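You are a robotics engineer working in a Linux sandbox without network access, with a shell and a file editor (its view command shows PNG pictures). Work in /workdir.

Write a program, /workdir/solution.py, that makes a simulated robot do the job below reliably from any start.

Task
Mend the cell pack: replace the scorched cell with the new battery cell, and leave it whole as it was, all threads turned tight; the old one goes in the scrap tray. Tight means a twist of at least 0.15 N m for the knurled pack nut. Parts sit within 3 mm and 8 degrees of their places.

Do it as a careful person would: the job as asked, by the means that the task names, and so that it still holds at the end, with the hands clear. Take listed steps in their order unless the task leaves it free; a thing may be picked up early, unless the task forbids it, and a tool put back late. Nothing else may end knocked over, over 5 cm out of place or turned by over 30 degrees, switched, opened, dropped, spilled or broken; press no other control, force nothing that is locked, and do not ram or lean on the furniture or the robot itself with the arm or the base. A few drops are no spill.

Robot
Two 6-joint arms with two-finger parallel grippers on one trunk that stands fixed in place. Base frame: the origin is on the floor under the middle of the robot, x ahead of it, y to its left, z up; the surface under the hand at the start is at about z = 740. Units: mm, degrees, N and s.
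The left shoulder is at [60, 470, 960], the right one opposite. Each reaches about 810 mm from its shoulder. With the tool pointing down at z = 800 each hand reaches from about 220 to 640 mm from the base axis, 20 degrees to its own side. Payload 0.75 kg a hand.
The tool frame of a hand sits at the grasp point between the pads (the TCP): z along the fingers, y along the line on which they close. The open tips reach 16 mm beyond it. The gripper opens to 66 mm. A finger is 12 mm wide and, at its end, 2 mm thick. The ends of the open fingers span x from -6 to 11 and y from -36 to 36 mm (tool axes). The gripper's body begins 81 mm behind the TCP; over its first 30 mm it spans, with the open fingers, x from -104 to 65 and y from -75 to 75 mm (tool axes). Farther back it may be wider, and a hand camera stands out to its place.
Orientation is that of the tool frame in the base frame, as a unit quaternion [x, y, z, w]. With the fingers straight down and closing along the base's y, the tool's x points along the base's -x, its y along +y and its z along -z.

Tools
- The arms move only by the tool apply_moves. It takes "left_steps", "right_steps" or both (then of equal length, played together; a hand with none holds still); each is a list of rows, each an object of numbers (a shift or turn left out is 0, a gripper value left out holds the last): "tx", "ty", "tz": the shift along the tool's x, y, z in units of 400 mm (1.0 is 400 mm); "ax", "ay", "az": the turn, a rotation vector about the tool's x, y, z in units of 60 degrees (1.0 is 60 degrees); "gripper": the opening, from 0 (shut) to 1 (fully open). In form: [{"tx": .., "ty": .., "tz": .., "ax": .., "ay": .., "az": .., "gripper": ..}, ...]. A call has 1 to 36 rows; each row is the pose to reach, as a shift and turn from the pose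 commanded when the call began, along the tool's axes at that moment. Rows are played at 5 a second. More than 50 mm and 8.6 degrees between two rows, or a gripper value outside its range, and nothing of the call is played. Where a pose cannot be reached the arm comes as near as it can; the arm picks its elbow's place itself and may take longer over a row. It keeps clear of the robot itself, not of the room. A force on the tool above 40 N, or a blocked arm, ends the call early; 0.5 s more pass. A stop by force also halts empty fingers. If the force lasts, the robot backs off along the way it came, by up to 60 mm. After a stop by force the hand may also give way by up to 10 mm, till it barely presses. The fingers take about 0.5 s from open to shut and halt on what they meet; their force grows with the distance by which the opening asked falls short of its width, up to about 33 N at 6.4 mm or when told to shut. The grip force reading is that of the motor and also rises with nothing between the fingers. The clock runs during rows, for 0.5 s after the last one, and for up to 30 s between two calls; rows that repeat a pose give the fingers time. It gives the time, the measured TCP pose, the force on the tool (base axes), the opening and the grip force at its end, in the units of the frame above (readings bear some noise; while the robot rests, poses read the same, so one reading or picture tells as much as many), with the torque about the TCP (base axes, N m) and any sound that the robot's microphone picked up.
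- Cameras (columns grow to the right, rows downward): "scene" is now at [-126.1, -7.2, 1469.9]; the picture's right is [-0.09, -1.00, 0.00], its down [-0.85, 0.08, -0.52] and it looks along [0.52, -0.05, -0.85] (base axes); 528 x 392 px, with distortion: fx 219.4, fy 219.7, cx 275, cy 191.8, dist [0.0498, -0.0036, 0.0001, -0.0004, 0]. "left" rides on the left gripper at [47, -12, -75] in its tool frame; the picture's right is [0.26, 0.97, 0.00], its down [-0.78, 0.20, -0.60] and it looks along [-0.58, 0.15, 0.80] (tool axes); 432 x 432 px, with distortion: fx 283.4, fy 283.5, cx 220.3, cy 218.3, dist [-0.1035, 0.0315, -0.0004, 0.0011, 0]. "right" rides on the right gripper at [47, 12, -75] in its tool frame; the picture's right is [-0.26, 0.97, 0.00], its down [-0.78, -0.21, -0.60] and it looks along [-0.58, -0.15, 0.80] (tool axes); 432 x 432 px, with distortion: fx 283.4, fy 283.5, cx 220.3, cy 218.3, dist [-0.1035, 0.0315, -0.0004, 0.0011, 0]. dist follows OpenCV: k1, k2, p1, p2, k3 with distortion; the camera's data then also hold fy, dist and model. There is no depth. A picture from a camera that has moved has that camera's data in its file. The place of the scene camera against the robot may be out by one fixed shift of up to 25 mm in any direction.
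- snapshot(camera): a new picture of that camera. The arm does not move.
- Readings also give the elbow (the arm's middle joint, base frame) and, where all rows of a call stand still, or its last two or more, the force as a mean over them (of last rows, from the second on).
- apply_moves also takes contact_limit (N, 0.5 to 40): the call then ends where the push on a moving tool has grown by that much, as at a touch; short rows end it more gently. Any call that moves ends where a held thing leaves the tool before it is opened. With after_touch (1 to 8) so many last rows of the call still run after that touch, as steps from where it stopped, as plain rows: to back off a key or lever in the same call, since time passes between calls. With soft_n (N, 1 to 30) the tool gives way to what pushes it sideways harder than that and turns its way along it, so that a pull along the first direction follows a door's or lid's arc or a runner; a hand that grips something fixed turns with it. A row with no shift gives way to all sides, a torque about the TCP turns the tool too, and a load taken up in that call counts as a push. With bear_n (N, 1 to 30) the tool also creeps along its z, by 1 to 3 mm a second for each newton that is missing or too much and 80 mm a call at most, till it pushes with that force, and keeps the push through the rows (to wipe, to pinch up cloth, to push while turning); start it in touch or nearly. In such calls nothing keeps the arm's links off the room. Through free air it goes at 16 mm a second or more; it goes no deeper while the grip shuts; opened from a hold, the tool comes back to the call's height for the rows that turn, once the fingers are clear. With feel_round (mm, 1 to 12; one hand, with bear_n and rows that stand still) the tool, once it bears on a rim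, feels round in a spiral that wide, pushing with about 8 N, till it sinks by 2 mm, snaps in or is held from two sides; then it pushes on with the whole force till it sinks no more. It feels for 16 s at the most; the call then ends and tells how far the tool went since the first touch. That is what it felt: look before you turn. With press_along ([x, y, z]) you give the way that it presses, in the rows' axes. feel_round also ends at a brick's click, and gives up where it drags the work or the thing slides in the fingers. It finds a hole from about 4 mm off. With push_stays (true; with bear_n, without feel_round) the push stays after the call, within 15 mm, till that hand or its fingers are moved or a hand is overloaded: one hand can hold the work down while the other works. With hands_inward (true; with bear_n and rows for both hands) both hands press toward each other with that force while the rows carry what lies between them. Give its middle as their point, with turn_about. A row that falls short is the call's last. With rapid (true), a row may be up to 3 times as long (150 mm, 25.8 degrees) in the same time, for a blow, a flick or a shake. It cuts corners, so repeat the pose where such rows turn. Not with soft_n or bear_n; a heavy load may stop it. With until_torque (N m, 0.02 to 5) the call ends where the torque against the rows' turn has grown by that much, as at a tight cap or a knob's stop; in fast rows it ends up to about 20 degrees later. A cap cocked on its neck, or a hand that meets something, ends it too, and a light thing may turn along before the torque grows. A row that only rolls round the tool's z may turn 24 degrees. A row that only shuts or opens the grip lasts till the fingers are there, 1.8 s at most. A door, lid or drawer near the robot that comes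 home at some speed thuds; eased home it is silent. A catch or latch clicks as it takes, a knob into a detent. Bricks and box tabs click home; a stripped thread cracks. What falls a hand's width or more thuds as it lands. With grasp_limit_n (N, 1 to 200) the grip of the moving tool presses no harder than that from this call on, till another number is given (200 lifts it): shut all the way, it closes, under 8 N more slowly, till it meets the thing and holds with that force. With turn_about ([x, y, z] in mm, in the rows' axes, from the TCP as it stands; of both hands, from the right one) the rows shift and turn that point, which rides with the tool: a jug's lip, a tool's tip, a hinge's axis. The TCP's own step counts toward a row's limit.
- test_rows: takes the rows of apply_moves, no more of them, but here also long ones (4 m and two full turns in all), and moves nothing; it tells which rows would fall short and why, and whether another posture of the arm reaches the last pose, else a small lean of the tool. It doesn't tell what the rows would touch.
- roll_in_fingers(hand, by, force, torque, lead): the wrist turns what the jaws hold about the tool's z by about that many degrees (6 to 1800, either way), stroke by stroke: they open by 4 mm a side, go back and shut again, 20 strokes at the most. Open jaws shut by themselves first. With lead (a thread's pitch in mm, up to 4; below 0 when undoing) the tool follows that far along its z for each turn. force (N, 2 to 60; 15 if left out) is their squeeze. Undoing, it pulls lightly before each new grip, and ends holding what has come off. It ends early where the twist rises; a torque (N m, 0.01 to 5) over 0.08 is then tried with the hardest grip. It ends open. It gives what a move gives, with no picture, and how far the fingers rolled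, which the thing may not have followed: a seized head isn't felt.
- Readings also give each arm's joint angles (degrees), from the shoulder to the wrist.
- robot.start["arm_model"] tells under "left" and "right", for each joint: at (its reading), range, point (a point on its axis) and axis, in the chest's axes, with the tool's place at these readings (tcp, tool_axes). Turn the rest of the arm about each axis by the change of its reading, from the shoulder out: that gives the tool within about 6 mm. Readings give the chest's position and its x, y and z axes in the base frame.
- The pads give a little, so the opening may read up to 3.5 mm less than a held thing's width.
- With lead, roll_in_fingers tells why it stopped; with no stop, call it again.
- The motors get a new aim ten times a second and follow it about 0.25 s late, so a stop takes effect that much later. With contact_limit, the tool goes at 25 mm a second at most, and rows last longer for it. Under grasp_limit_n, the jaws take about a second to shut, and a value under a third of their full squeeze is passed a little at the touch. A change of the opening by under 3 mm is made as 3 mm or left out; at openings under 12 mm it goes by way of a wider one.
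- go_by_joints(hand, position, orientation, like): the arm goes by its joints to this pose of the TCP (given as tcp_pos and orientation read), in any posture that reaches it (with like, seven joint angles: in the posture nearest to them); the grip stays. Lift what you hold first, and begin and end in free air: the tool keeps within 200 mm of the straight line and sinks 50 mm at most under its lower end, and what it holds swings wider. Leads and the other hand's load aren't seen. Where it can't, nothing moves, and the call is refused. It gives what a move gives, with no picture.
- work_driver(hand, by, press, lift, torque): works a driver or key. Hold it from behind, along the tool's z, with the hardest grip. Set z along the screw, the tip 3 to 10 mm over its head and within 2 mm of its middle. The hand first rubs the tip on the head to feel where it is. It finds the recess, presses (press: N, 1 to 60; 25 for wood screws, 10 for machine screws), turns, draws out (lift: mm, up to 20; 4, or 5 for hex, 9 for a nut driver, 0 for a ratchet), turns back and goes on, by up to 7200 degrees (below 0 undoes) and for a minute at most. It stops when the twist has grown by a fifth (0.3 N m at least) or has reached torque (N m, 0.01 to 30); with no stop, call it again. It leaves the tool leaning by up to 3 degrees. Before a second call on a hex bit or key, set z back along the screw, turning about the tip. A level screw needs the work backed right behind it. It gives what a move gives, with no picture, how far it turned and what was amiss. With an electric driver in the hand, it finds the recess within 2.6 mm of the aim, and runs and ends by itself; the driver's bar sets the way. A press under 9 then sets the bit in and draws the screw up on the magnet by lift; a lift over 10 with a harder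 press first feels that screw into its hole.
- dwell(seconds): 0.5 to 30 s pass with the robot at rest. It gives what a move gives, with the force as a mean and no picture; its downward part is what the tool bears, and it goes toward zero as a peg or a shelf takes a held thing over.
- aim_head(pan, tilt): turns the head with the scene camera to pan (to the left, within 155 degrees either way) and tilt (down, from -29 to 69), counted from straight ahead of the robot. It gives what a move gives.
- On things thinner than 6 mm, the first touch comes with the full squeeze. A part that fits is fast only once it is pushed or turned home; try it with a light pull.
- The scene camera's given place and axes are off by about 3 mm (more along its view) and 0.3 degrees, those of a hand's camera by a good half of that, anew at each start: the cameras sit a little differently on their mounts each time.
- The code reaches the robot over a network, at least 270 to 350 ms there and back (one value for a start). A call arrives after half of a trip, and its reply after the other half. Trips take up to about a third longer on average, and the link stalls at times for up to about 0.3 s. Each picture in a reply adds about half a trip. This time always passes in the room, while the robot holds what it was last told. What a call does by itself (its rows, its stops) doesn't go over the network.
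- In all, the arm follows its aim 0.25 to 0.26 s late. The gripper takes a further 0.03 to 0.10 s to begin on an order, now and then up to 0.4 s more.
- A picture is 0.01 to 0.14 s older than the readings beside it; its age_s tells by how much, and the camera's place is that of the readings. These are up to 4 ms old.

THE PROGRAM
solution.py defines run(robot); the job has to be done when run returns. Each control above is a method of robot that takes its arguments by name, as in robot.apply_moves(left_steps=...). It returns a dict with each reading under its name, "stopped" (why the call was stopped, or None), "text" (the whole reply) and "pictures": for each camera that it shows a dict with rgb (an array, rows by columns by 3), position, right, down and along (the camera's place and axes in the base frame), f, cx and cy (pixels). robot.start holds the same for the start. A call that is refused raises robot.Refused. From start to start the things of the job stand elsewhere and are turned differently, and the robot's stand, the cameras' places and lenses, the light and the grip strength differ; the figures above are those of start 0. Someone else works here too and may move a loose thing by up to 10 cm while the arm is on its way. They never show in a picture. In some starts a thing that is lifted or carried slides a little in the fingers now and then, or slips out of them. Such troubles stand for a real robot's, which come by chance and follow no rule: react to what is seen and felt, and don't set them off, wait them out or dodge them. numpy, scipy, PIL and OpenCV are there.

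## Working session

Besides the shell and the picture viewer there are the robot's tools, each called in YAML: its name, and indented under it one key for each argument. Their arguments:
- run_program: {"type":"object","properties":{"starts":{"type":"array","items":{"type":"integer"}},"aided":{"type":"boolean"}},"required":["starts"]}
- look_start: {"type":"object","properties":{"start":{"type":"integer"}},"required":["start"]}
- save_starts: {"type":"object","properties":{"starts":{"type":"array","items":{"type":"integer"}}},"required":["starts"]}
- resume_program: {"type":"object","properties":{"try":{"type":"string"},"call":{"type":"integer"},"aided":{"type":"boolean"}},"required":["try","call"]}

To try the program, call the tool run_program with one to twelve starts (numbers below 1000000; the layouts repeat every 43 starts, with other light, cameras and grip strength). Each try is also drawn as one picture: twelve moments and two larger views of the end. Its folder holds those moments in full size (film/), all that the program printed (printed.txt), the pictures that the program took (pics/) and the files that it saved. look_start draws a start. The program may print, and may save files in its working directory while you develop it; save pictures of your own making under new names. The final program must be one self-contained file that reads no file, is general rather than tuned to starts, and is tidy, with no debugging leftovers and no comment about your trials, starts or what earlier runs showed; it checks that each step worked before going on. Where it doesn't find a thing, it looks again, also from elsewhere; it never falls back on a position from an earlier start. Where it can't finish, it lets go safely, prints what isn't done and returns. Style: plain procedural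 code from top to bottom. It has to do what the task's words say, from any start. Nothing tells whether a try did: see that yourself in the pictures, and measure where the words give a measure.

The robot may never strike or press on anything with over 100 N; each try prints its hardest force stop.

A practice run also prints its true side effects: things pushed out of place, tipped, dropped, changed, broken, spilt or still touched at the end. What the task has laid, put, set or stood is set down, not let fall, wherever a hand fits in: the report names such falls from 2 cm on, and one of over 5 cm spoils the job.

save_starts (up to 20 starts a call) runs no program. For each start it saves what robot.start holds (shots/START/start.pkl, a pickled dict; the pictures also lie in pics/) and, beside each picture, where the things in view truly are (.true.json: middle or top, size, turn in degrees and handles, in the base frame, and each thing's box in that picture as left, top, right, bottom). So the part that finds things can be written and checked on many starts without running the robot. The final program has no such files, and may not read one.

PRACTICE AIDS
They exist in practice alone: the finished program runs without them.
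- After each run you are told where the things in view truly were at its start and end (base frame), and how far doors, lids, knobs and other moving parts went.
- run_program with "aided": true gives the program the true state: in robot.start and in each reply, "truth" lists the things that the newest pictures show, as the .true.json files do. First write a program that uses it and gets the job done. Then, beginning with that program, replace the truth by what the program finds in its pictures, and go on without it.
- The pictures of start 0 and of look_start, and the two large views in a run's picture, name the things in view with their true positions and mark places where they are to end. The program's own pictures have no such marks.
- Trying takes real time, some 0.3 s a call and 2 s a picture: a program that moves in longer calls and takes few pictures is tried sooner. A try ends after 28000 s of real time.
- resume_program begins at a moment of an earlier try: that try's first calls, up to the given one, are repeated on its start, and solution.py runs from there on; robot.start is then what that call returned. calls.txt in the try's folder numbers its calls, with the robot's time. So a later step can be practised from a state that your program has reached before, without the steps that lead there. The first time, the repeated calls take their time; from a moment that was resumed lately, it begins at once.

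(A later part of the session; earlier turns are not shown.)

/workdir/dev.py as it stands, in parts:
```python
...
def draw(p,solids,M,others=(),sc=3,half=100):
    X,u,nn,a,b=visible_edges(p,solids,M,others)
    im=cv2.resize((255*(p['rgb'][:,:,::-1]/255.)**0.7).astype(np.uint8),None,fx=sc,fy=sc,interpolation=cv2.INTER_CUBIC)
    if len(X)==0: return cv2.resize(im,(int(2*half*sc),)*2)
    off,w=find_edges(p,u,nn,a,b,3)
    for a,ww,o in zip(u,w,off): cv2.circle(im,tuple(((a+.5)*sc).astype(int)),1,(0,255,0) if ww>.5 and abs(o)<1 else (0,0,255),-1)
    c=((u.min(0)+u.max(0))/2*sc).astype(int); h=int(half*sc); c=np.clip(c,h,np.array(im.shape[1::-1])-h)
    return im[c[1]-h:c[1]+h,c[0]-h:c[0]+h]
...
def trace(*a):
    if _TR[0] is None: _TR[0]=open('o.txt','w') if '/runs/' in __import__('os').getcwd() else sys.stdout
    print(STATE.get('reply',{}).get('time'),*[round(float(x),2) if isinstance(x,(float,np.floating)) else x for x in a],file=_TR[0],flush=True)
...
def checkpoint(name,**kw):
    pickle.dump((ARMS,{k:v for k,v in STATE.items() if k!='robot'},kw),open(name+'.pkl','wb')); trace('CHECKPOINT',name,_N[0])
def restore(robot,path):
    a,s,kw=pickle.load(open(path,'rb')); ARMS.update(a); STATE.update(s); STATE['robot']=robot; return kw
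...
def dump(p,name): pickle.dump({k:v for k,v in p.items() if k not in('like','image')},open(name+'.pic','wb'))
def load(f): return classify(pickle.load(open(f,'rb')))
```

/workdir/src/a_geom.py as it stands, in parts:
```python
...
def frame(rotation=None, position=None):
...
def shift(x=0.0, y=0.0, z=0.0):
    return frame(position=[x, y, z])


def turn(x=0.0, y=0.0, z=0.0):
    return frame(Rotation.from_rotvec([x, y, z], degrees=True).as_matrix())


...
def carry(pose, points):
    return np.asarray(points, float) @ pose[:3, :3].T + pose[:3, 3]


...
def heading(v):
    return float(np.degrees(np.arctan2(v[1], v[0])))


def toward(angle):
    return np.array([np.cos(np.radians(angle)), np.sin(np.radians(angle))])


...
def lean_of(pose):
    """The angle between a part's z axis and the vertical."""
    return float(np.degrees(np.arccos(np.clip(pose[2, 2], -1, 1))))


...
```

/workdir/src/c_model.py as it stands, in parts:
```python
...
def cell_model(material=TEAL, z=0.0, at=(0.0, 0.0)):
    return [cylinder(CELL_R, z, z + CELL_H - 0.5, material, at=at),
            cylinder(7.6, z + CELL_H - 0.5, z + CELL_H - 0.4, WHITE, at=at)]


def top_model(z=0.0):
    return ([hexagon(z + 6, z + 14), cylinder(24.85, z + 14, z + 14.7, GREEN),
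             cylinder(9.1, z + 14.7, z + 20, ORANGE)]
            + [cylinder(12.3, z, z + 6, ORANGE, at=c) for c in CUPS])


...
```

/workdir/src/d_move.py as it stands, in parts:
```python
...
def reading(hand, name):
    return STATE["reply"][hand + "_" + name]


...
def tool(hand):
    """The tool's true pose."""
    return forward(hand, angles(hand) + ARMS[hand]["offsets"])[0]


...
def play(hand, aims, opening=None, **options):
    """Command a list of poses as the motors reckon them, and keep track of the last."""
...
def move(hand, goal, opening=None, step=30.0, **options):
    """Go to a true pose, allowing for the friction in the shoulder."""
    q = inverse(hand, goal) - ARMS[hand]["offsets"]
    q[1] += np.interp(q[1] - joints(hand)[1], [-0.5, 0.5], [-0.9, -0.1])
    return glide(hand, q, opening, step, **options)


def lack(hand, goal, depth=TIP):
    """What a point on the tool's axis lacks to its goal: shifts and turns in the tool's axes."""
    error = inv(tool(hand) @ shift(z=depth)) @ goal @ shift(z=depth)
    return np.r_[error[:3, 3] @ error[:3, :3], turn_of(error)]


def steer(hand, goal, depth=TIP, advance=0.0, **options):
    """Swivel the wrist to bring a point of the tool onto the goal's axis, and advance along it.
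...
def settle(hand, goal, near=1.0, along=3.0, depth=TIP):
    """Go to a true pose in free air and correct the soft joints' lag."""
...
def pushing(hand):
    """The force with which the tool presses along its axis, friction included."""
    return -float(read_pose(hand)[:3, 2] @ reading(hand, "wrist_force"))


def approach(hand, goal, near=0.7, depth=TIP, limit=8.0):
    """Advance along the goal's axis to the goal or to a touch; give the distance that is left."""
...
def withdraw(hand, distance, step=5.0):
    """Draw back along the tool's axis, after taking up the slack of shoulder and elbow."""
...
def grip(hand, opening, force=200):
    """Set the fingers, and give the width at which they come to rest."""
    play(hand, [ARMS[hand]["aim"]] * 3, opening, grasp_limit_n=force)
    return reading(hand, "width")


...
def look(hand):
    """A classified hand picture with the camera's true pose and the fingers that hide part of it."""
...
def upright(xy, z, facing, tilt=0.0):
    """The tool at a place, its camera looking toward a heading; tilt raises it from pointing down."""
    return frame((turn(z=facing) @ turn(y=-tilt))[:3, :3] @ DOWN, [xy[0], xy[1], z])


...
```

```bash
cd /workdir && cat dev.py solution.py mont.py plot.py; ls runs | tail -5; ls shots/0 shots/0/pics
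```

```text
import glob,pickle,json,sys,time
for _f in sorted(glob.glob('/workdir/src/[a-w]_*.py')): exec(compile(open(_f).read(),_f,'exec'))
from mont import mont
np.set_printoptions(precision=2,suppress=True,linewidth=200)
def rpose(r,h): return frame(Rotation.from_quat(r[h+'_orientation']).as_matrix(),r[h+'_tcp_pos'])
def draw(p,solids,M,others=(),sc=3,half=100):
    X,u,nn,a,b=visible_edges(p,solids,M,others)
    im=cv2.resize((255*(p['rgb'][:,:,::-1]/255.)**0.7).astype(np.uint8),None,fx=sc,fy=sc,interpolation=cv2.INTER_CUBIC)
    if len(X)==0: return cv2.resize(im,(int(2*half*sc),)*2)
    off,w=find_edges(p,u,nn,a,b,3)
    for a,ww,o in zip(u,w,off): cv2.circle(im,tuple(((a+.5)*sc).astype(int)),1,(0,255,0) if ww>.5 and abs(o)<1 else (0,0,255),-1)
    c=((u.min(0)+u.max(0))/2*sc).astype(int); h=int(half*sc); c=np.clip(c,h,np.array(im.shape[1::-1])-h)
    return im[c[1]-h:c[1]+h,c[0]-h:c[0]+h]
def lastrun(k=-1): return sorted(glob.glob('/workdir/runs/*'))[k]
_TR=[None]
def trace(*a):
    if _TR[0] is None: _TR[0]=open('o.txt','w') if '/runs/' in __import__('os').getcwd() else sys.stdout
    print(STATE.get('reply',{}).get('time'),*[round(float(x),2) if isinstance(x,(float,np.floating)) else x for x in a],file=_TR[0],flush=True)
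def extra(r): return [l for l in r['text'].split('\n') if not l.startswith(('left_','right_','chest','head','time','stops so far','left joints allow','right joints allow'))]
def truth(name,r=None): return [(t['centre'],t['yaw'],t['tilt']) for t in (r or STATE['reply'])['truth'] if t['name']==name]
def checkpoint(name,**kw):
    pickle.dump((ARMS,{k:v for k,v in STATE.items() if k!='robot'},kw),open(name+'.pkl','wb')); trace('CHECKPOINT',name,_N[0])
def restore(robot,path):
    a,s,kw=pickle.load(open(path,'rb')); ARMS.update(a); STATE.update(s); STATE['robot']=robot; return kw
_N=[0]; _call=call
def call(name,**kw):
    _N[0]+=1; r=_call(name,**kw)
    if name!='snapshot' and (extra(r) or r['stopped']): trace('  #',_N[0],name,r['stopped'],extra(r))
    return r
def dump(p,name): pickle.dump({k:v for k,v in p.items() if k not in('like','image')},open(name+'.pic','wb'))
def load(f): return classify(pickle.load(open(f,'rb')))
import sys; sys.path.insert(0,'/workdir')
exec(open('/workdir/dev.py').read())
BODY=BASE+top_model(TOP_Z)+[s for k,c in enumerate(CUPS) for s in cell_model(OTHER,8,c)]
def see(h,A,N):
    p=look(h); C=p['pose']; dump(p,'s%d'%_N[0])
    M,q,n=fit(p,BODY,inv(C)@A,p['fingers']+[(nut_model(),inv(C)@N)],pivot=80,reaches=(8,5,3,3)); A2=C@M
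    K,q2,n2=fit(p,nut_model(),M@inv(A)@N,p['fingers']+[(BODY,M)],spread=(.03,.03,5,.03,.03,.01),reaches=(8,5,3,3))
    trace('see',q,n,'pack',pose_error(A2@shift(z=95),A0@shift(z=95)),'nut',q2,n2,(inv(M)@K)[:3,3],truth('knurled pack nut'))
    return A2,C@K
def run(robot):
    global A0
    k=restore(robot,'/workdir/runs/026_start1/snug.pkl'); W,G,A,N=k['W'],k['G'],k['A'],k['N']; h='left'; o='right'; A0=W
    STATE['reply']=robot.start; ARMS[h]['aim']=ARMS[h]['aim']@turn(z=110)
    for s in range(3):
        grip(h,36); roll(h,lack(h,G)[5],step=23); A,N=see(h,A,A@shift(z=87)); G=upright(N[:2,3],844,90)@shift(-.5); settle(h,G,.8,1.5); grip(h,0)
        for i in range(12):
            roll(h,10); r=play(h,[ARMS[h]['aim']]*4)
            trace('tight',lack(h,G)[5],reading(h,'moment')[2],reading(o,'moment')[2],truth('knurled pack nut'),truth('cell pack top'),truth('cell pack base'))
        if lack(h,G)[5]>-80: break
import sys,cv2,numpy as np
def mont(ims,out,cols=3,scale=1.0,rot=False,labels=None):
    L=[]
    for i,im in enumerate(ims):
        lab=labels[i] if labels else (im.split('/')[-1] if isinstance(im,str) else str(i))
        if isinstance(im,str): im=cv2.imread(im)
        if rot: im=im[::-1,::-1]
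        im=cv2.resize(im,None,fx=scale,fy=scale,interpolation=cv2.INTER_CUBIC if scale>1 else cv2.INTER_AREA)
        cv2.putText(im,lab,(3,14),0,0.45,(0,255,255),1)
        L.append(im)
    h=max(i.shape[0] for i in L); w=max(i.shape[1] for i in L)
    rows=(len(L)+cols-1)//cols
    M=np.zeros((rows*h,cols*w,3),np.uint8)
    for i,im in enumerate(L): M[(i//cols)*h:(i//cols)*h+im.shape[0],(i%cols)*w:(i%cols)*w+im.shape[1]]=im
    cv2.imwrite(out,M)
if __name__=='__main__':
    mont(sys.argv[5:],sys.argv[1],int(sys.argv[2]),float(sys.argv[3]),int(sys.argv[4]))
import cv2,numpy as np
COL=[(200,0,0),(0,140,0),(0,0,220),(0,150,200),(200,0,200),(150,150,0),(0,0,0)]
def panel(curves,title='',w=300,h=220):
    im=np.full((h,w,3),255,np.uint8)
    X=np.concatenate([np.asarray(c[0],float) for c in curves]); Y=np.concatenate([np.asarray(c[1],float) for c in curves])
    x0,x1,y0,y1=X.min(),X.max()+1e-9,Y.min(),Y.max()+1e-9
    for k,c in enumerate(curves):
        P=np.c_[35+(np.asarray(c[0])-x0)/(x1-x0)*(w-45),h-15-(np.asarray(c[1])-y0)/(y1-y0)*(h-35)].astype(np.int32)
        cv2.polylines(im,[P],False,COL[k%7],1,cv2.LINE_AA)
        for p in P: cv2.circle(im,tuple(int(v) for v in p),2,COL[k%7],-1)
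    for t,p in ((f'{y1:.2f}',(0,22)),(f'{y0:.2f}',(0,h-15)),(f'{x0:.2f}',(30,h-2)),(f'{x1:.2f}',(w-45,h-2)),(title,(60,12))): cv2.putText(im,t,p,0,.37,(0,0,0),1)
    cv2.rectangle(im,(0,0),(w-1,h-1),(180,180,180)); return im
def sheet(P,cols,out):
    while len(P)%cols: P.append(P[0]*0+255)
    cv2.imwrite(out,np.vstack([np.hstack(P[i:i+cols]) for i in range(0,len(P),cols)]))
023_start1
024_start1
025_start1
026_start1
027_start1
shots/0:
pics
start.pkl

shots/0/pics:
000_left.json
000_left.png
000_left.true.json
000_right.json
000_right.png
000_right.true.json
000_scene.json
000_scene.png
000_scene.true.json
```

View /workdir/start0/pics/000_scene.png

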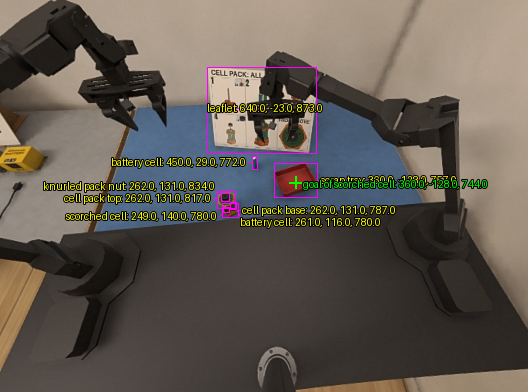

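```bash
cd /workdir && cat shots/0/pics/000_scene.true.json; echo; cat runs/022_start1/solution.py 2>/dev/null | head -80; ls runs/022_start1 runs/015_start1 | head -60; cat ov.py
```

```text
{"time_s": 0.0, "things": [{"name": "cell pack base", "centre": [262.0, 131.0, 787.0], "size": [64.0, 55.0, 94.0], "yaw": -125.0, "tilt": 0, "foot_top_z": [740.0, 833.0], "box": [222, 203, 238, 217]}, {"name": "battery cell", "centre": [261.0, 116.0, 780.0], "size": [18.0, 18.0, 65.0], "yaw": -125.0, "tilt": 0, "foot_top_z": [748.0, 813.0], "box": [230, 202, 236, 209]}, {"name": "battery cell", "centre": [450.0, 29.0, 772.0], "size": [18.0, 18.0, 65.0], "yaw": 130.0, "tilt": 0, "foot_top_z": [740.0, 805.0], "box": [252, 156, 257, 169]}, {"name": "cell pack top", "centre": [262.0, 131.0, 817.0], "size": [64.0, 55.0, 20.0], "yaw": -125.0, "tilt": 0, "foot_top_z": [807.0, 827.0], "box": [217, 191, 235, 208]}, {"name": "knurled pack nut", "centre": [262.0, 131.0, 834.0], "size": [26.0, 26.0, 14.0], "yaw": -125.0, "tilt": 0, "foot_top_z": [827.0, 841.0], "box": [221, 193, 229, 201]}, {"name": "scorched cell", "centre": [249.0, 140.0, 780.0], "size": [18.0, 18.0, 65.0], "yaw": -125.0, "tilt": 0, "foot_top_z": [748.0, 813.0], "box": [223, 207, 229, 212]}, {"name": "scrap", "top": [360.0, -128.0, 744.0], "size": [134.0, 104.0], "yaw": 106.0}, {"name": "scrap tray", "centre": [360.0, -128.0, 757.0], "size": [140.0, 110.0, 35.0], "yaw": 106.0, "tilt": 0, "foot_top_z": [740.0, 775.0], "box": [274, 163, 317, 197]}, {"name": "leaflet", "centre": [640.0, -23.0, 873.0], "size": [420.0, 193.0, 265.0], "yaw": -101.0, "tilt": 0, "foot_top_z": [740.0, 1005.0], "box": [207, 67, 316, 153]}]}
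import sys; sys.path.insert(0,'/workdir')
exec(open('/workdir/dev.py').read())
BODY=BASE+top_model(TOP_Z)+[s for k,c in enumerate(CUPS) for s in cell_model(OTHER,8,c)]
def see(h,A,N):
    p=look(h); C=p['pose']; dump(p,'s%d'%_N[0])
    M,q,n=fit(p,BODY,inv(C)@A,p['fingers']+[(nut_model(),inv(C)@N)],pivot=80,reaches=(8,5,3,3)); A2=C@M
    K,q2,n2=fit(p,nut_model(),M@inv(A)@N,p['fingers']+[(BODY,M)],spread=(.03,.03,5,.03,.03,.01),reaches=(8,5,3,3))
    trace('see',q,n,'pack',pose_error(A2@shift(z=95),A0@shift(z=95)),'nut',q2,n2,(inv(M)@K)[:3,3],truth('knurled pack nut'))
    return A2,C@K
def run(robot):
    global A0
    k=restore(robot,'/workdir/runs/021_start1/six.pkl'); W,G,A,N=k['W'],k['G'],k['A'],k['N']; h='left'; o='right'; A0=W
    for i in range(8):
        play(o,[shift(z=-3)@ARMS[o]['aim']]); trace('press',pose_error(tool(o),k['H']),reading(o,'wrist_force'),pose_error(ARMS[o]['aim'],read_pose(o))[2])
        if reading(o,'wrist_force')[2]>6: break
    A,N=see(h,A,N); G=upright(N[:2,3],850,-25); settle(h,G,.8,2)
    for s in range(14):
        grip(h,0); roll(h,-120); z=tool(h)[2,3]; zo=tool(o)[2,3]; aim=ARMS[h]['aim']
        trace('turn',s,pose_error(tool(h),G),reading(h,'moment'),reading(h,'wrist_force'))
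        withdraw(h,8); trace('pull',pose_error(tool(h),G),tool(h)[2,3]-z,tool(o)[2,3]-zo,reading(h,'wrist_force'),reading(o,'wrist_force'))
        if tool(h)[2,3]-z>3.5: break
        play(h,[aim]); grip(h,36); roll(h,120,step=23); A,N=see(h,A,N)
        G=upright(N[:2,3],850+.27*s,-25); settle(h,G,.8,2)
    A,N=see(h,A,N); look(o)
    checkpoint('off',W=W,G=G,H=k['H'],A=A,a=k['a'],N=N)
runs/015_start1:
calls.txt
film
film.png
held.pkl
o.txt
pics
printed.txt
solution.py

runs/022_start1:
calls.txt
film
film.png
o.txt
off.pkl
pics
printed.txt
s14.pic
s22.pic
s38.pic
s4.pic
s46.pic
s61.pic
s72.pic
s78.pic
solution.py
import json,pickle,glob,numpy as np
for s in range(40):
    try: d=pickle.load(open(f'shots/{s}/start.pkl','rb'))
    except: continue
    seen={}
    for c in ['scene','left','right']:
        for t in json.load(open(f'shots/{s}/pics/000_{c}.true.json'))['things']:
            seen[(t['name'],tuple(t.get('centre',t.get('top'))))]=t
    print(s, 'sh',d['arm_model']['left']['point'][1],d['arm_model']['right']['point'][1],d['chest position'],d['head pan, tilt'],d['pictures']['scene']['position'],d['pictures']['scene']['f'],d['pictures']['left']['f'])
    print('    ','; '.join(f"{k[0].replace('cell pack ','')} {[int(x) for x in k[1]]} y{t['yaw']:.0f} t{t.get('tilt')}" for k,t in seen.items() if k[0] not in('scrap','cell pack top','knurled pack nut')))
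```

```bash
cd /workdir && cat runs/015_start1/solution.py; cat runs/026_start1/solution.py; python3 - <<'E'
import json,pickle,numpy as np
for s in range(40):
    seen={}
    for c in ['scene','left','right']:
        for t in json.load(open(f'shots/{s}/pics/000_{c}.true.json'))['things']:
            seen[(t['name'],tuple(t.get('centre',t.get('top'))))]=t
    o={}
    for k,t in seen.items():
        n=k[0]
        if n=='cell pack base' or n=='cell pack top': o['P']=(int(k[1][0]),int(k[1][1]),int(t['yaw']))
        if n=='battery cell' and k[1][2]<776: o['C']=(int(k[1][0]),int(k[1][1]))
        if n=='scrap tray': o['T']=(int(k[1][0]),int(k[1][1]),int(t['yaw']))
        if n=='leaflet': o['L']=(int(k[1][0]),int(k[1][1]),int(t['yaw']))
    print(s,*[f"{k}{o.get(k)}".replace(' ','') for k in 'PCTL'])
E
```

```text
import sys; sys.path.insert(0,'/workdir')
exec(open('/workdir/dev.py').read())
PACK=BASE+top_model(TOP_Z)+nut_model(NUT_Z)+[s for k,c in enumerate(CUPS) for s in cell_model(OTHER,8,c)]
def run(robot):
    k=restore(robot,'/workdir/runs/008_start1/atnut.pkl'); W,G=k['W'],k['G']; h='left'; o='right'
    move(h,shift(z=100)@G); move(h,upright([300,250],1000,-50))
    V=W; views=[]; r=heading(W[:3,3]-shoulder(o)); a=heading(W[:3,0])-90
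    for f,t in((r-60,0),(r+60,0),(r,0),(a,35)):
        move(o,upright(V[:2,3],821,f,t)@shift(25,0,-55)); p=look(o)
        M,q,n=fit(p,PACK,inv(p['pose'])@V,p['fingers'],reaches=(30,20,12,8,5,3,3),pivot=80); trace('fit',q,n,joints(o))
        views.append((p['q'],M)); V=calibrate_arm(o,views)
    trace('V-W',pose_error(V,W))
    swing(o,upright(W[:2,3]-110*toward(a),900,a,70))
    move(o,upright(V[:2,3]-70*toward(a),840,a,62)); p=look(o)
    M,q,n=fit(p,PACK,inv(p['pose'])@V,p['fingers'],pivot=80); trace('side',q,n,joints(o),pose_error(p['pose']@M@shift(z=77),V@shift(z=77)))
    a=heading(V[:3,0])-90
    H=upright(V[:2,3]-5*toward(a),818,a,78)@shift(-3,0,-16)
    move(o,shift(*-35*toward(a),5)@H); settle(o,shift(*-35*toward(a),3)@H,1.5,2); settle(o,H,.6,1); grip(o,0); p=look(o); trace(pose_error(H,tool(o)),reading(o,'width'),truth('cell pack base'))
    move(h,shift(z=100)@G); move(h,shift(z=25)@G)
    p=look(h); M,q,n=fit(p,PACK,inv(p['pose'])@W,p['fingers'],pivot=80); A=p['pose']@M; trace(q,n,pose_error(A,W),pose_error(A@shift(z=95),W@shift(z=95)))
    G=upright(carry(A,[0,0,95]),846,-70); settle(h,shift(z=18)@G,1,3); settle(h,G,.6,1)
    look(h)
    checkpoint('held',W=W,G=G,H=H,A=A,a=a)
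import sys; sys.path.insert(0,'/workdir')
exec(open('/workdir/dev.py').read())
BODY=BASE+top_model(TOP_Z)+[s for k,c in enumerate(CUPS) for s in cell_model(OTHER,8,c)]
def see(h,A,N):
    p=look(h); C=p['pose']; dump(p,'s%d'%_N[0])
    M,q,n=fit(p,BODY,inv(C)@A,p['fingers']+[(nut_model(),inv(C)@N)],pivot=80,reaches=(8,5,3,3)); A2=C@M
    K,q2,n2=fit(p,nut_model(),M@inv(A)@N,p['fingers']+[(BODY,M)],spread=(.03,.03,5,.03,.03,.01),reaches=(8,5,3,3))
    trace('see',q,n,'pack',pose_error(A2@shift(z=95),A0@shift(z=95)),'nut',q2,n2,(inv(M)@K)[:3,3],truth('knurled pack nut'))
    return A2,C@K
def run(robot):
    global A0
    k=restore(robot,'/workdir/runs/022_start1/off.pkl'); W,G,A,N=k['W'],k['G'],k['A'],k['N']; h='left'; o='right'; A0=W
    S=frame(turn(x=180)[:3,:3],[.2,0,17.5]); withdraw(h,20)
    for off in (0.9,):
        move(h,shift(z=10)@tool(h))
        move(h,upright(A[:2,3]-65*toward(0),885,0))
        p=look(h); C=p['pose']; dump(p,f'n{off}'); K=inv(ARMS[h]['mount'])@S
        M,q,n=fit(p,BODY,inv(C)@A,p['fingers']+[(nut_model(),K)],pivot=80); A=C@M
        K,q2,n2=fit(p,nut_model(),K,p['fingers']+[(BODY,M)],spread=(1,.2,1,.1,2,.01),reaches=(8,5,3,3),pivot=8)
        S2=ARMS[h]['mount']@K; trace('fit',q,n,q2,n2,pose_error(S2,S),carry(A,[0,0,93]),truth('knurled pack nut'))
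        cv2.imwrite(f'n{off}.png',np.hstack([draw(p,nut_model(),K,p['fingers'],5,70),draw(p,BODY,M,p['fingers'],5,70)]))
        G=upright(carry(A,[0,0,93]),833.5,90)@shift(off-S[0,3],0,-S[2,3])
        move(h,upright(A[:2,3],885,0))
        settle(h,shift(z=18)@G,1.5); approach(h,shift(z=3)@G,.4,S[2,3])
        for i in range(10):
            if lack(h,G)[2]>.6: steer(h,G,S[2,3],1.5)
            else: play(h,[ARMS[h]['aim']@shift(z=2)])
            trace('down',off,lack(h,G,S[2,3]),pushing(h),tool(o)[:3,3])
            if pushing(h)>6.5: break
    for s in range(24):
        r=roll(h,120,step=12,until_torque=0.09); trace('turn',s,pose_error(tool(h),G),pushing(h),reading(h,'moment')[2],truth('knurled pack nut'),truth('cell pack top'),truth('cell pack base'))
        grip(h,36); 
        if s%3==0 or r['stopped']:
            roll(h,lack(h,G)[5],step=23); A,N=see(h,A,A@shift(z=91.7-.267*s))
        else: roll(h,lack(h,G)[5],step=23)
        G=upright(N[:2,3],831.7+17.5-.267*s,90)@shift(-.5); settle(h,G,.8,1.5); grip(h,0)
        if r['stopped'] and s>15: break
    checkpoint('snug',W=W,G=G,H=k['H'],A=A,a=k['a'],N=N,S=S)
    for i in range(22):
        roll(h,5); r=play(h,[ARMS[h]['aim']]*4)
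        trace('tight',lack(h,G),reading(h,'moment')[2],reading(o,'moment')[2],truth('knurled pack nut'),truth('cell pack top'),truth('cell pack base'))
0 P(262,131,-125) C(450,29) T(360,-128,106) L(640,-23,-101)
1 P(332,-8,-92) C(338,161) T(382,-201,-50) L(626,-51,-97)
2 P(363,88,-26) C(331,-66) T(263,-221,-80) L(564,-88,-93)
3 P(327,57,-82) C(218,142) T(416,-91,-69) L(661,-60,-75)
4 P(436,-21,-35) C(305,-110) T(408,-303,-121) L(613,-27,-91)
5 P(309,252,-72) C(332,346) T(284,92,-38) L(424,515,-36)
6 P(328,24,-79) C(439,-45) T(296,-158,-47) L(577,-45,-94)
7 P(357,40,-95) C(447,211) T(372,-216,-89) L(617,-57,-98)
8 P(381,106,-77) C(200,62) T(362,-93,124) L(633,-36,-86)
9 P(263,119,-79) C(414,282) T(360,-12,-80) L(638,89,-98)
10 P(460,-108,-121) C(376,-144) T(347,-280,-87) L(671,-80,-96)
11 P(264,-3,-57) C(266,67) T(353,-183,-109) L(656,42,-82)
12 P(311,217,-67) C(204,78) T(286,-30,-170) L(598,115,-86)
13 P(409,-46,-160) C(440,33) T(398,-252,-111) L(645,-64,-98)
14 P(291,-24,-59) C(362,164) T(477,45,-42) L(694,53,-86)
15 P(436,-118,-132) C(314,-110) T(317,-301,-89) L(674,22,-110)
16 P(430,77,-148) C(321,-26) T(382,-226,-75) L(615,-85,-89)
17 P(383,94,-144) C(370,-58) T(314,-236,-101) L(637,-132,-80)
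18 P(287,95,-82) C(433,-164) T(309,-86,48) L(608,35,-85)
19 P(403,63,-79) C(309,-46) T(431,-119,63) L(715,-141,-95)
20 P(305,47,-123) C(437,153) T(340,-233,-120) L(670,78,-103)
21 P(324,-82,-48) C(407,-109) T(293,-248,-110) L(644,13,-74)
22 P(438,67,-37) C(368,66) T(422,-91,176) L(634,-57,-86)
23 P(438,-8,-25) C(300,-27) T(437,-154,19) L(670,-20,-91)
24 P(360,-54,-107) C(468,52) T(411,-233,-106) LNone
25 P(417,67,-56) C(389,168) T(296,-229,-101) L(647,48,-76)
26 P(334,55,-107) C(462,167) T(530,-99,-23) LNone
27 P(424,-43,-62) C(371,182) T(525,-259,-87) L(757,-13,-74)
28 P(485,56,-136) C(445,-34) T(429,-220,-124) LNone
29 P(242,70,-41) C(331,43) T(351,-107,-178) L(603,-110,-96)
30 P(410,112,-65) C(363,36) T(355,-261,-89) L(704,-75,-101)
31 P(263,55,-12) C(422,141) T(486,-3,-74) L(589,350,-59)
32 P(354,-13,-90) C(363,-235) T(495,-317,-65) L(708,28,-87)
33 P(359,23,-80) C(415,95) T(512,-34,-31) L(500,260,-44)
34 P(382,14,-98) C(451,-29) T(428,-191,155) L(679,-117,-82)
35 P(337,99,-112) C(349,195) T(502,-117,-43) L(503,332,-48)
36 P(445,82,-111) C(367,12) T(498,-215,-105) L(696,111,-80)
37 P(433,82,-78) C(549,151) T(455,-260,-69) L(717,90,-101)
38 P(397,43,-114) C(468,105) T(331,-164,-101) L(656,122,-72)
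39 P(319,72,-84) C(478,57) T(404,-114,-32) L(618,-128,-88)
```

```bash
cd /workdir && cat > solution.py <<'E'
import sys; sys.path.insert(0,'/workdir')
exec(open('/workdir/dev.py').read())
CELLS=[s for k,c in enumerate(CUPS) for s in cell_model(OTHER,8,c)]
BODY=BASE+top_model(TOP_Z)+CELLS
def allt(): return [(t['name'][-9:],t['centre'],t['yaw'],t['tilt']) for t in STATE['reply']['truth'] if 'centre' in t and t['name'] not in('leaflet','scrap tray')]
def run(robot):
    k=restore(robot,'/workdir/runs/022_start1/off.pkl'); W,G,A,N,H,a=k['W'],k['G'],k['A'],k['N'],k['H'],k['a']; h='left'; o='right'
    withdraw(h,20); move(h,shift(z=20)@tool(h))
    P=np.array([400,90]); move(h,upright(P,880,-50)); G=upright(P,740+17.5,-50); settle(h,shift(z=20)@G,2); approach(h,shift(z=-4)@G,3); trace('nut down',tool(h)[:3,3],pushing(h))
    grip(h,40); withdraw(h,40,10); p=look(h); dump(p,'nut'); trace(allt())
    grip(o,66); withdraw(o,50,10); move(o,upright(W[:2,3]-130*toward(a),900,a,70)); 
    f=heading(A[:3,0])+30
    move(h,upright(P,880,-50),66)
    move(h,upright(A[:2,3],821,f)@shift(10,0,-45)); p=look(h); dump(p,'body'); M,q,n=fit(p,BODY,inv(p['pose'])@A,p['fingers'],pivot=80); A=p['pose']@M; trace('body',q,n,A[:3,3],heading(A[:3,0]),allt())
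    f=heading(A[:3,0])+30; G=upright(A[:2,3],827,f)@shift(-2.5)
    settle(h,shift(z=22)@G,1); approach(h,G,.8); w=grip(h,0); trace('top',w,lack(h,G)); p=look(h); dump(p,'top0')
    for i in range(4):
        withdraw(h,10); trace('lift',lack(h,G),reading(h,'wrist_force'))
    p=look(h); dump(p,'top1'); trace(allt()); p=look(o); trace(allt())
    checkpoint('top',A=A,G=G,f=f,P=P,a=a)
E
```

```text
(no output)
```

resume_program:
  try: "022_start1"
  call: 271
  aided: true

```text
start 1: the program ran to its end; ended at 430 s after 41 calls; force stops 0; side effects: bp lid is still touched; picture: runs/028_start1/film.png
truly, at the start (base frame, mm): cell pack base middle [332.0, -8.0, 787.0], turned -92.0 degrees; battery cell middle [339.0, -22.0, 780.0], turned -92.0 degrees; battery cell middle [338.0, 161.0, 772.0], turned -91.0 degrees; cell pack top middle [332.0, -8.0, 817.0], turned -92.0 degrees; knurled pack nut middle [332.0, -8.0, 834.0], turned -92.0 degrees; scorched cell middle [316.0, -8.0, 780.0], turned -92.0 degrees; scrap top [382.0, -201.0, 744.0], turned -50.0 degrees; scrap tray middle [382.0, -201.0, 757.0], turned -50.0 degrees; leaflet middle [626.0, -51.0, 873.0], turned -97.0 degrees
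truly, at the end (base frame, mm): cell pack base middle [333.0, -6.0, 787.0], turned -89.0 degrees; battery cell middle [341.0, -20.0, 780.0], turned -87.0 degrees; battery cell middle [340.0, 7.0, 780.0], turned -86.0 degrees; battery cell middle [338.0, 161.0, 772.0], turned -91.0 degrees; cell pack top middle [338.0, -15.0, 877.0], turned -91.0 degrees; knurled pack nut middle [389.0, 81.0, 747.0], turned -139.0 degrees; scorched cell middle [317.0, -6.0, 780.0], turned -89.0 degrees; scrap top [382.0, -201.0, 744.0], turned -50.0 degrees; scrap tray middle [382.0, -201.0, 757.0], turned -50.0 degrees; leaflet middle [626.0, -51.0, 873.0], turned -97.0 degrees
```

```bash
cd /workdir && cat runs/028_start1/o.txt | cut -c1-330; ls runs/028_start1/pics; python3 mont.py /tmp/m.png 3 1 1 runs/028_start1/pics/*.png
```

```text
383.1 settle [ 4.51  4.1   5.64 -0.2   0.81 -1.07] [-0.1, -0.2, 2.6]
384.5 settle [ 2.34  2.16  0.54  0.31  0.09 -0.11] [0.2, -0.8, 2.7]
385.5 settle [ 0.74 -0.48  0.11  0.93 -0.18 -0.22] [-0.3, 0.1, 1.1]
385.5 approach [ 0.74 -0.48 24.11  0.93 -0.18 -0.22] 1.09
387.0 approach [-1.89 -0.28 12.28  0.91 -0.44 -0.29] 2.65
388.3 approach [-4.13 -0.16  4.93  0.97 -1.1  -0.2 ] 1.94
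389.4 approach [-0.6   0.05  4.52  0.98 -0.23 -0.32] 7.44
390.5 approach [-0.18  0.01  4.42  0.98 -0.23 -0.32] 11.8
390.5 nut down [399.71  89.91 757.91] 11.8
395.2 [('pack base', [333.0, -7.0, 787.0], -89.0, 0), ('tery cell', [340.0, -20.0, 780.0], -87.0, 0), ('tery cell', [341.0, 7.0, 781.0], -86.0, 1), ('tery cell', [338.0, 161.0, 772.0], -91.0, 0), (' pack top', [333.0, -7.0, 817.0], -93.0, 1), (' pack nut', [389.0, 81.0, 747.0], -139.0, 0), ('ched cell', [317.0, -7.0, 780.0], -88
406.8 body 0.93 297 [345.07   2.25 740.64] -179.12 [('pack base', [333.0, -7.0, 787.0], -89.0, 0), ('tery cell', [340.0, -20.0, 780.0], -87.0, 0), ('tery cell', [340.0, 7.0, 780.0], -86.0, 0), ('tery cell', [338.0, 161.0, 772.0], -91.0, 0), (' pack top', [333.0, -6.0, 817.0], -91.0, 0), (' pack nut', [389.0, 81.0, 747.0], -139.0
408.6 settle [ 3.76 -0.22  7.04  0.54  0.18 -1.44] [0.0, -0.2, 1.6]
409.8 settle [ 0.3   0.5  -0.45  0.08 -0.18  0.06] [0.0, -0.6, 1.5]
409.8 approach [ 0.3   0.5  21.55  0.08 -0.18  0.06] 1.5
411.2 approach [ 0.11 -0.71 12.17  0.22 -0.24  0.11] 2.11
412.5 approach [ 0.12  0.33  7.07  0.22 -0.23  0.07] 2.15
413.6 approach [ 0.14  0.34  3.07  0.22 -0.22  0.19] 1.78
414.7 approach [ 0.12  1.48 -0.86 -0.14 -0.2   0.17] 2.18
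415.8 approach [-0.12  0.26 -2.02  0.33 -0.18  0.15] 1.57
417.4 top 54.2 [-0.4  -0.24 -2.62  0.33 -0.18  0.15]
420.5 lift [-0.63 -0.38  1.33  0.11 -0.26  0.05] [1.2, -1.7, -3.2]
423.1 lift [-0.66 -2.76 17.    1.02 -0.13  0.15] [0.8, -3.1, -4.5]
425.7 lift [-0.88 -8.5  35.09  1.97 -0.12  0.23] [0.6, -2.2, -4.7]
428.4 lift [ -0.82 -11.21  55.84   3.38  -0.08   0.2 ] [0.3, -2.1, -3.6]
428.4 [('pack base', [333.0, -6.0, 787.0], -89.0, 0), ('tery cell', [341.0, -20.0, 780.0], -87.0, 0), ('tery cell', [340.0, 7.0, 780.0], -86.0, 0), ('tery cell', [338.0, 161.0, 772.0], -91.0, 0), (' pack top', [338.0, -15.0, 876.0], -91.0, 3), (' pack nut', [389.0, 81.0, 747.0], -139.0, 0), ('ched cell', [317.0, -6.0, 780.0], -8
428.4 [('pack base', [333.0, -6.0, 787.0], -89.0, 0), ('tery cell', [341.0, -20.0, 780.0], -87.0, 0), ('tery cell', [340.0, 7.0, 780.0], -86.0, 0), ('tery cell', [338.0, 161.0, 772.0], -91.0, 0), (' pack top', [338.0, -15.0, 876.0], -91.0, 3), (' pack nut', [389.0, 81.0, 747.0], -139.0, 0), ('ched cell', [317.0, -6.0, 780.0], -8
428.4 CHECKPOINT top 41
319_right.json
319_right.png
335_left.json
335_left.png
342_left.json
342_left.png
352_left.json
352_left.png
361_left.json
361_left.png
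362_right.json
362_right.png
```

View /tmp/m.png

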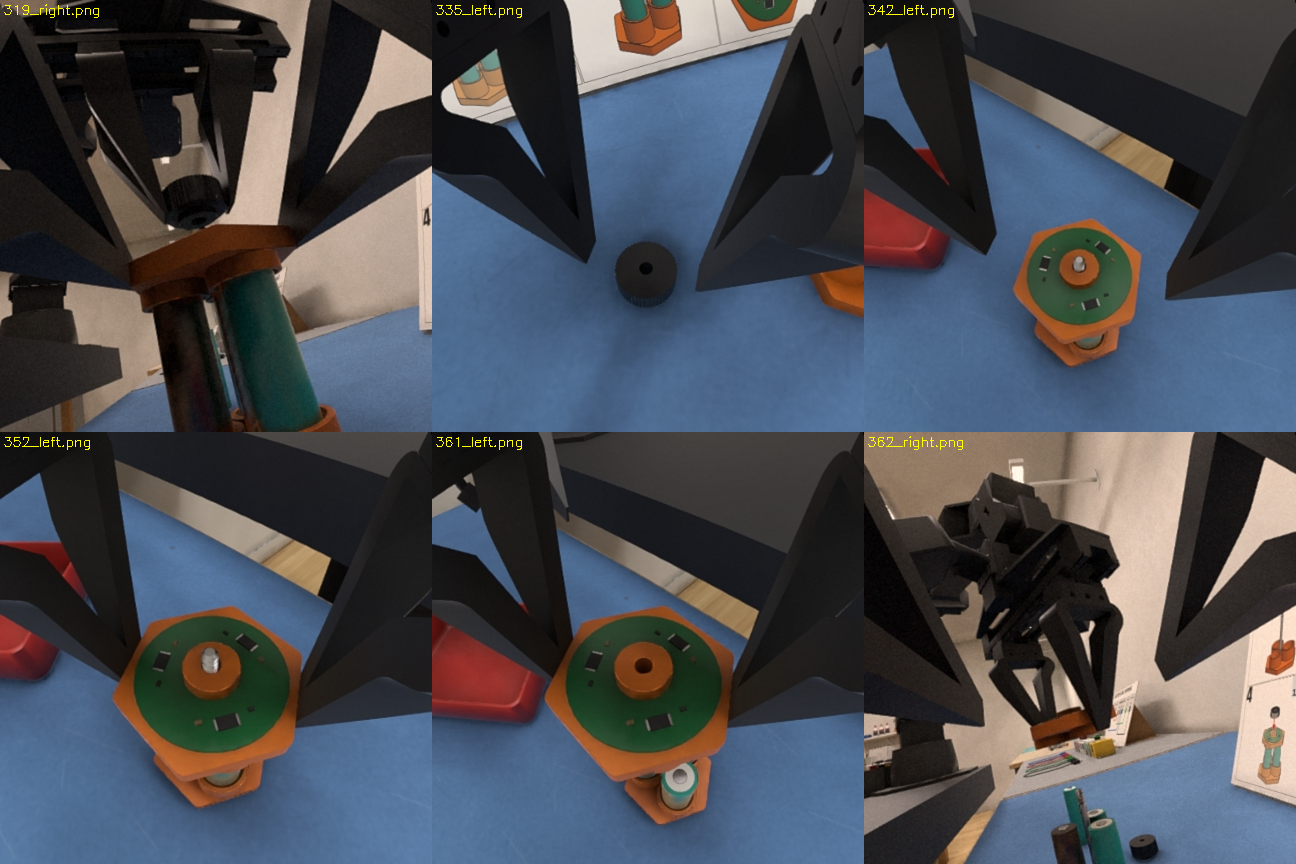

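```bash
cd /workdir && tail -1 runs/028_start1/calls.txt && cat > solution.py <<'E'
import sys; sys.path.insert(0,'/workdir')
exec(open('/workdir/dev.py').read())
def allt(n): return [(t['name'][-9:],t['centre'],t['yaw'],t['tilt']) for t in STATE['reply']['truth'] if 'centre' in t and any(x in t['name'] for x in n)]
def run(robot):
    k=restore(robot,'/workdir/runs/028_start1/top.pkl'); A,G,f=k['A'],k['G'],k['f']; h='left'; o='right'
    P=np.array([280,90]); move(h,upright(P,890,-100)); G=upright(P,740+18,-100); settle(h,shift(z=20)@G,2); approach(h,shift(z=-4)@G,3); trace('top down',tool(h)[:3,3],pushing(h))
    grip(h,66); withdraw(h,40,10); p=look(h); dump(p,'top'); trace(allt(['top']))
    move(h,upright(P,880,-100))
    s=heading(A[:3,0]); f=s+180
    OPEN=BASE+cell_model(OTHER,8,CUPS[0])[:1]+cell_model(TEAL,8,CUPS[1])+cell_model(TEAL,8,CUPS[2])
    move(h,upright(A[:2,3],821,f)@shift(0,0,-45),32); p=look(h); dump(p,'open'); M,q,n=fit(p,OPEN,inv(p['pose'])@A,p['fingers'],pivot=60); A=p['pose']@M; trace('open',q,n,A[:3,3],heading(A[:3,0]),lean_of(A))
    G=upright(carry(A,[*CUPS[0],70]),813,f)@shift(-2.5)
    settle(h,shift(z=30)@G,1); approach(h,G,.8); w=grip(h,0); trace('cell',w,lack(h,G)); p=look(h); dump(p,'cell0'); look(o)
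    withdraw(h,4)
    for i in range(10):
        steer(h,G,65,-3); trace('lift',lack(h,G,65),reading(h,'wrist_force'),allt(['base','scor']))
    p=look(h); dump(p,'cell1'); p=look(o); trace(allt(['cell']))
    checkpoint('cell',A=A,G=G,f=f,P=P)
E
```

```text
312 429.3 s snapshot
```

resume_program:
  try: "028_start1"
  call: 312
  aided: true

```text
start 1: the program ran to its end; ended at 480 s after 41 calls; force stops 0; side effects: bp burnt is still touched; picture: runs/029_start1/film.png
truly, at the start (base frame, mm): cell pack base middle [332.0, -8.0, 787.0], turned -92.0 degrees; battery cell middle [339.0, -22.0, 780.0], turned -92.0 degrees; battery cell middle [338.0, 161.0, 772.0], turned -91.0 degrees; cell pack top middle [332.0, -8.0, 817.0], turned -92.0 degrees; knurled pack nut middle [332.0, -8.0, 834.0], turned -92.0 degrees; scorched cell middle [316.0, -8.0, 780.0], turned -92.0 degrees; scrap top [382.0, -201.0, 744.0], turned -50.0 degrees; scrap tray middle [382.0, -201.0, 757.0], turned -50.0 degrees; leaflet middle [626.0, -51.0, 873.0], turned -97.0 degrees
truly, at the end (base frame, mm): cell pack base middle [331.0, -6.0, 787.0], turned -90.0 degrees; battery cell middle [339.0, -20.0, 780.0], turned -88.0 degrees; battery cell middle [339.0, 7.0, 780.0], turned -87.0 degrees; battery cell middle [338.0, 161.0, 772.0], turned -91.0 degrees; cell pack top middle [269.0, 85.0, 750.0], turned -42.0 degrees; knurled pack nut middle [389.0, 81.0, 747.0], turned -139.0 degrees; scorched cell middle [316.0, -7.0, 798.0], turned -89.0 degrees; scrap tray middle [382.0, -201.0, 757.0], turned -50.0 degrees; leaflet middle [626.0, -51.0, 873.0], turned -97.0 degrees
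```

```bash
cd /workdir && R=$(ls -d runs/*|tail -1); grep -v -e settle $R/o.txt | cut -c1-230; python3 mont.py /tmp/m.png 3 1 1 $(ls $R/pics/*.png | tail -6)
```

```text
434.5 approach [ 0.19 -0.15 24.43  0.17  0.27 -0.3 ] 2.19
436.0 approach [-0.9   0.61 13.21  0.04  0.07 -0.35] 2.21
437.3 approach [-1.96  1.3   6.28 -0.16 -0.23 -0.28] 2.66
438.4 approach [-0.09 -0.36  3.46  0.34  0.25  0.17] 1.37
439.4 approach [-0.01 -0.47  3.16  0.34  0.25  0.17] 9.15
439.4 top down [280.38  90.02 757.16] 9.15
444.0 [(' pack top', [269.0, 85.0, 750.0], -42.0, 0)]
450.1 open 0.5 183 [345.83   1.11 737.88] -178.56 0.92
456.1 approach [-0.19  0.55 28.18  0.02  0.17 -0.04] -0.11
457.8 approach [ 1.24  2.56 22.57 -0.57  0.61 -0.1 ] 2.31
459.3 approach [ 1.22  1.1  11.99 -0.24  0.71 -0.05] 2.56
460.5 approach [-0.61  0.29  6.9  -0.    0.25  0.05] 1.92
461.6 approach [-0.72  0.04  3.2   0.23  0.25 -0.42] 3.36
462.9 approach [ 0.45 -0.21  0.56  0.2   0.59  0.13] 2.22
464.6 cell 16.4 [ 0.45 -0.31  0.46  0.2   0.59  0.13]
468.9 lift [ 0.08 -1.31  2.66  0.56  0.38  0.04] [-3.0, 5.0, -2.4] [('pack base', [332.0, -6.0, 787.0], -90.0, 0), ('ched cell', [317.0, -6.0, 783.0], -89.0, 0)]
470.0 lift [-0.13 -1.56  3.04  0.68  0.27  0.05] [-1.0, 3.0, -2.6] [('pack base', [332.0, -6.0, 787.0], -90.0, 0), ('ched cell', [316.0, -5.0, 783.0], -89.0, 0)]
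471.1 lift [-0.08 -1.38  3.9   0.57  0.04  0.29] [2.1, -2.5, -1.7] [('pack base', [332.0, -6.0, 787.0], -90.0, 0), ('ched cell', [316.0, -5.0, 784.0], -89.0, 0)]
472.1 lift [-0.07 -1.08  5.4   0.57  0.04  0.3 ] [-0.9, 2.8, -3.2] [('pack base', [332.0, -6.0, 787.0], -90.0, 0), ('ched cell', [316.0, -6.0, 786.0], -89.0, 1)]
473.2 lift [-0.07 -1.13  6.78  0.7  -0.06  0.21] [-0.9, 1.6, -3.8] [('pack base', [332.0, -6.0, 787.0], -90.0, 0), ('ched cell', [316.0, -6.0, 787.0], -89.0, 1)]
474.3 lift [-0.51 -0.4   7.86  0.47 -0.18  0.32] [5.2, -8.6, -2.9] [('pack base', [332.0, -6.0, 787.0], -90.0, 0), ('ched cell', [316.0, -6.0, 788.0], -89.0, 1)]
475.3 lift [-0.2   0.5  10.68  0.12 -0.08  0.44] [3.5, -7.6, -3.4] [('pack base', [332.0, -7.0, 787.0], -89.0, 0), ('ched cell', [316.0, -7.0, 791.0], -89.0, 1)]
476.4 lift [-0.89 -0.3  11.26  0.47 -0.18  0.23] [1.6, -2.3, -5.1] [('pack base', [331.0, -6.0, 787.0], -89.0, 0), ('ched cell', [316.0, -6.0, 792.0], -89.0, 1)]
477.5 lift [-1.28 -0.93 14.84  0.48 -0.29  0.25] [0.8, -2.0, -4.8] [('pack base', [331.0, -6.0, 787.0], -90.0, 0), ('ched cell', [316.0, -6.0, 795.0], -89.0, 1)]
478.6 lift [-0.74  0.08 17.36  0.49 -0.17 -0.19] [1.6, -2.5, -4.6] [('pack base', [331.0, -6.0, 787.0], -90.0, 0), ('ched cell', [316.0, -7.0, 798.0], -89.0, 1)]
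478.6 [('pack base', [331.0, -6.0, 787.0], -90.0, 0), ('tery cell', [339.0, -20.0, 780.0], -88.0, 0), ('tery cell', [339.0, 7.0, 780.0], -87.0, 0), ('tery cell', [338.0, 161.0, 772.0], -91.0, 0), (' pack top', [269.0, 85.0, 750.0]
478.6 CHECKPOINT cell 41
```

View /tmp/m.png

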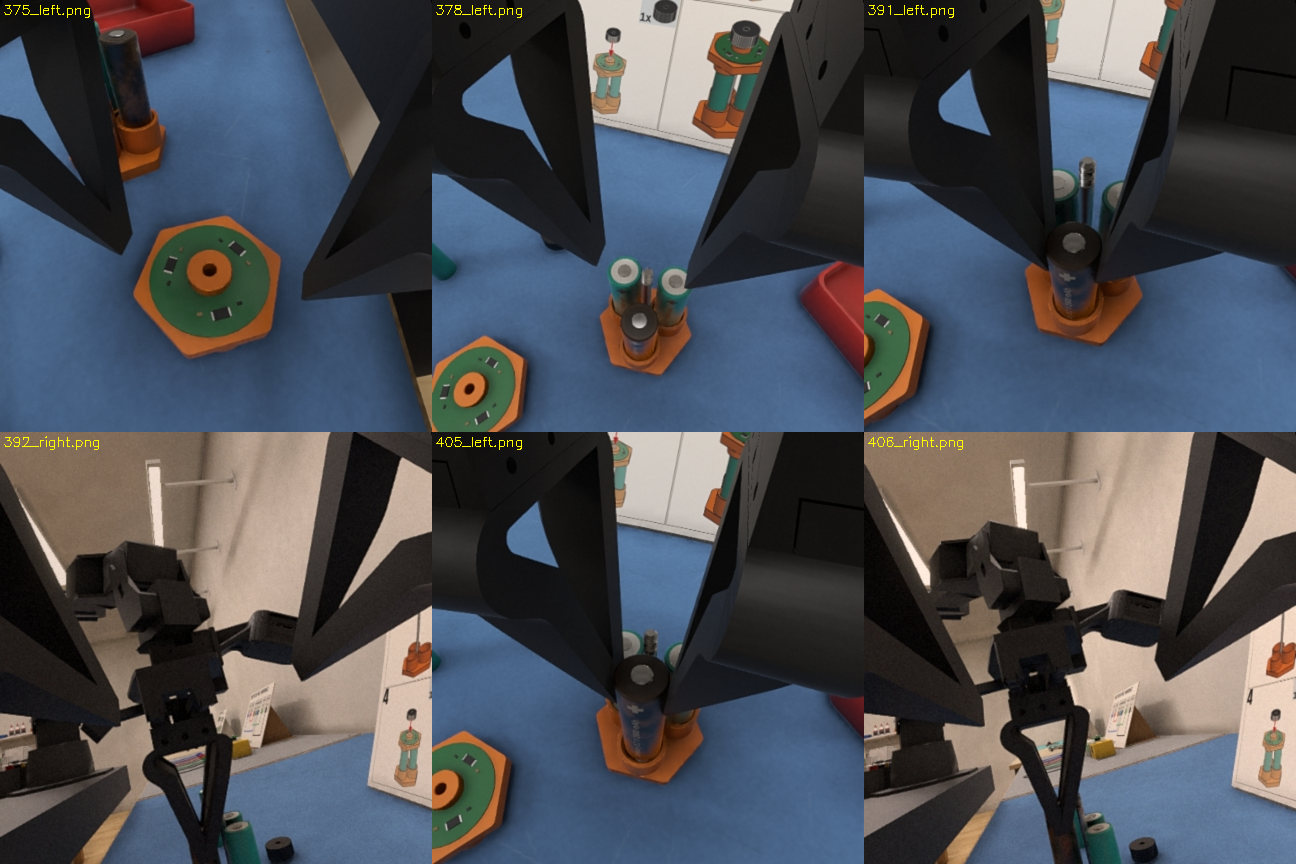

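```bash
cd /workdir && tail -1 runs/029_start1/calls.txt && cat > solution.py <<'E'
import sys; sys.path.insert(0,'/workdir')
exec(open('/workdir/dev.py').read())
def allt(n): return [(t['name'][-4:],t['centre'],t['yaw'],t['tilt']) for t in STATE['reply']['truth'] if 'centre' in t and any(x in t['name'] for x in n)]
def run(robot):
    k=restore(robot,'/workdir/runs/029_start1/cell.pkl'); A,G0,f=k['A'],k['G'],k['f']; h='left'; o='right'
    OPEN=BASE+cell_model(TEAL,8,CUPS[1])+cell_model(TEAL,8,CUPS[2])
    S=frame(turn(x=180)[:3,:3],[2.5,0,65])
    for j,off in enumerate([(0,0),(0,1.5),(1.5,0),(0,-2.5),(2.5,0)]):
        move(h,shift(z=32)@G0); settle(h,shift(z=30)@G0,1.5,3,65)
        p=look(h); dump(p,f'c{j}'); K=inv(ARMS[h]['mount'])@S
        M,q,n=fit(p,OPEN,inv(p['pose'])@A,p['fingers']+[(cell_model(BLACK),K)],pivot=20,spread=(10,10,.3,.1,.1,10)); A=p['pose']@M
        cv2.imwrite(f'c{j}.png',draw(p,OPEN,M,p['fingers']+[(cell_model(BLACK),K)],3,110))
        trace('open',q,n,A[:3,3],heading(A[:3,0]),lean_of(A))
        G=upright(carry(A,[*CUPS[0],24]),813,f)@shift(off[0]-2.5,off[1])
        approach(h,shift(z=20)@G,.4,65); trace('above',off,lack(h,G,65),allt(['base','scor']))
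        for i in range(10):
            play(h,[ARMS[h]['aim']@shift(z=3)]); trace('in',lack(h,G,65),reading(h,'wrist_force'),allt(['base','scor']))
            if pushing(h)>7: break
        p=look(h); dump(p,f'd{j}')
        withdraw(h,6)
        for i in range(10):
            if lack(h,G)[2]>18: break
            steer(h,G,65,-4)
E
```

```text
353 479.5 s snapshot
```

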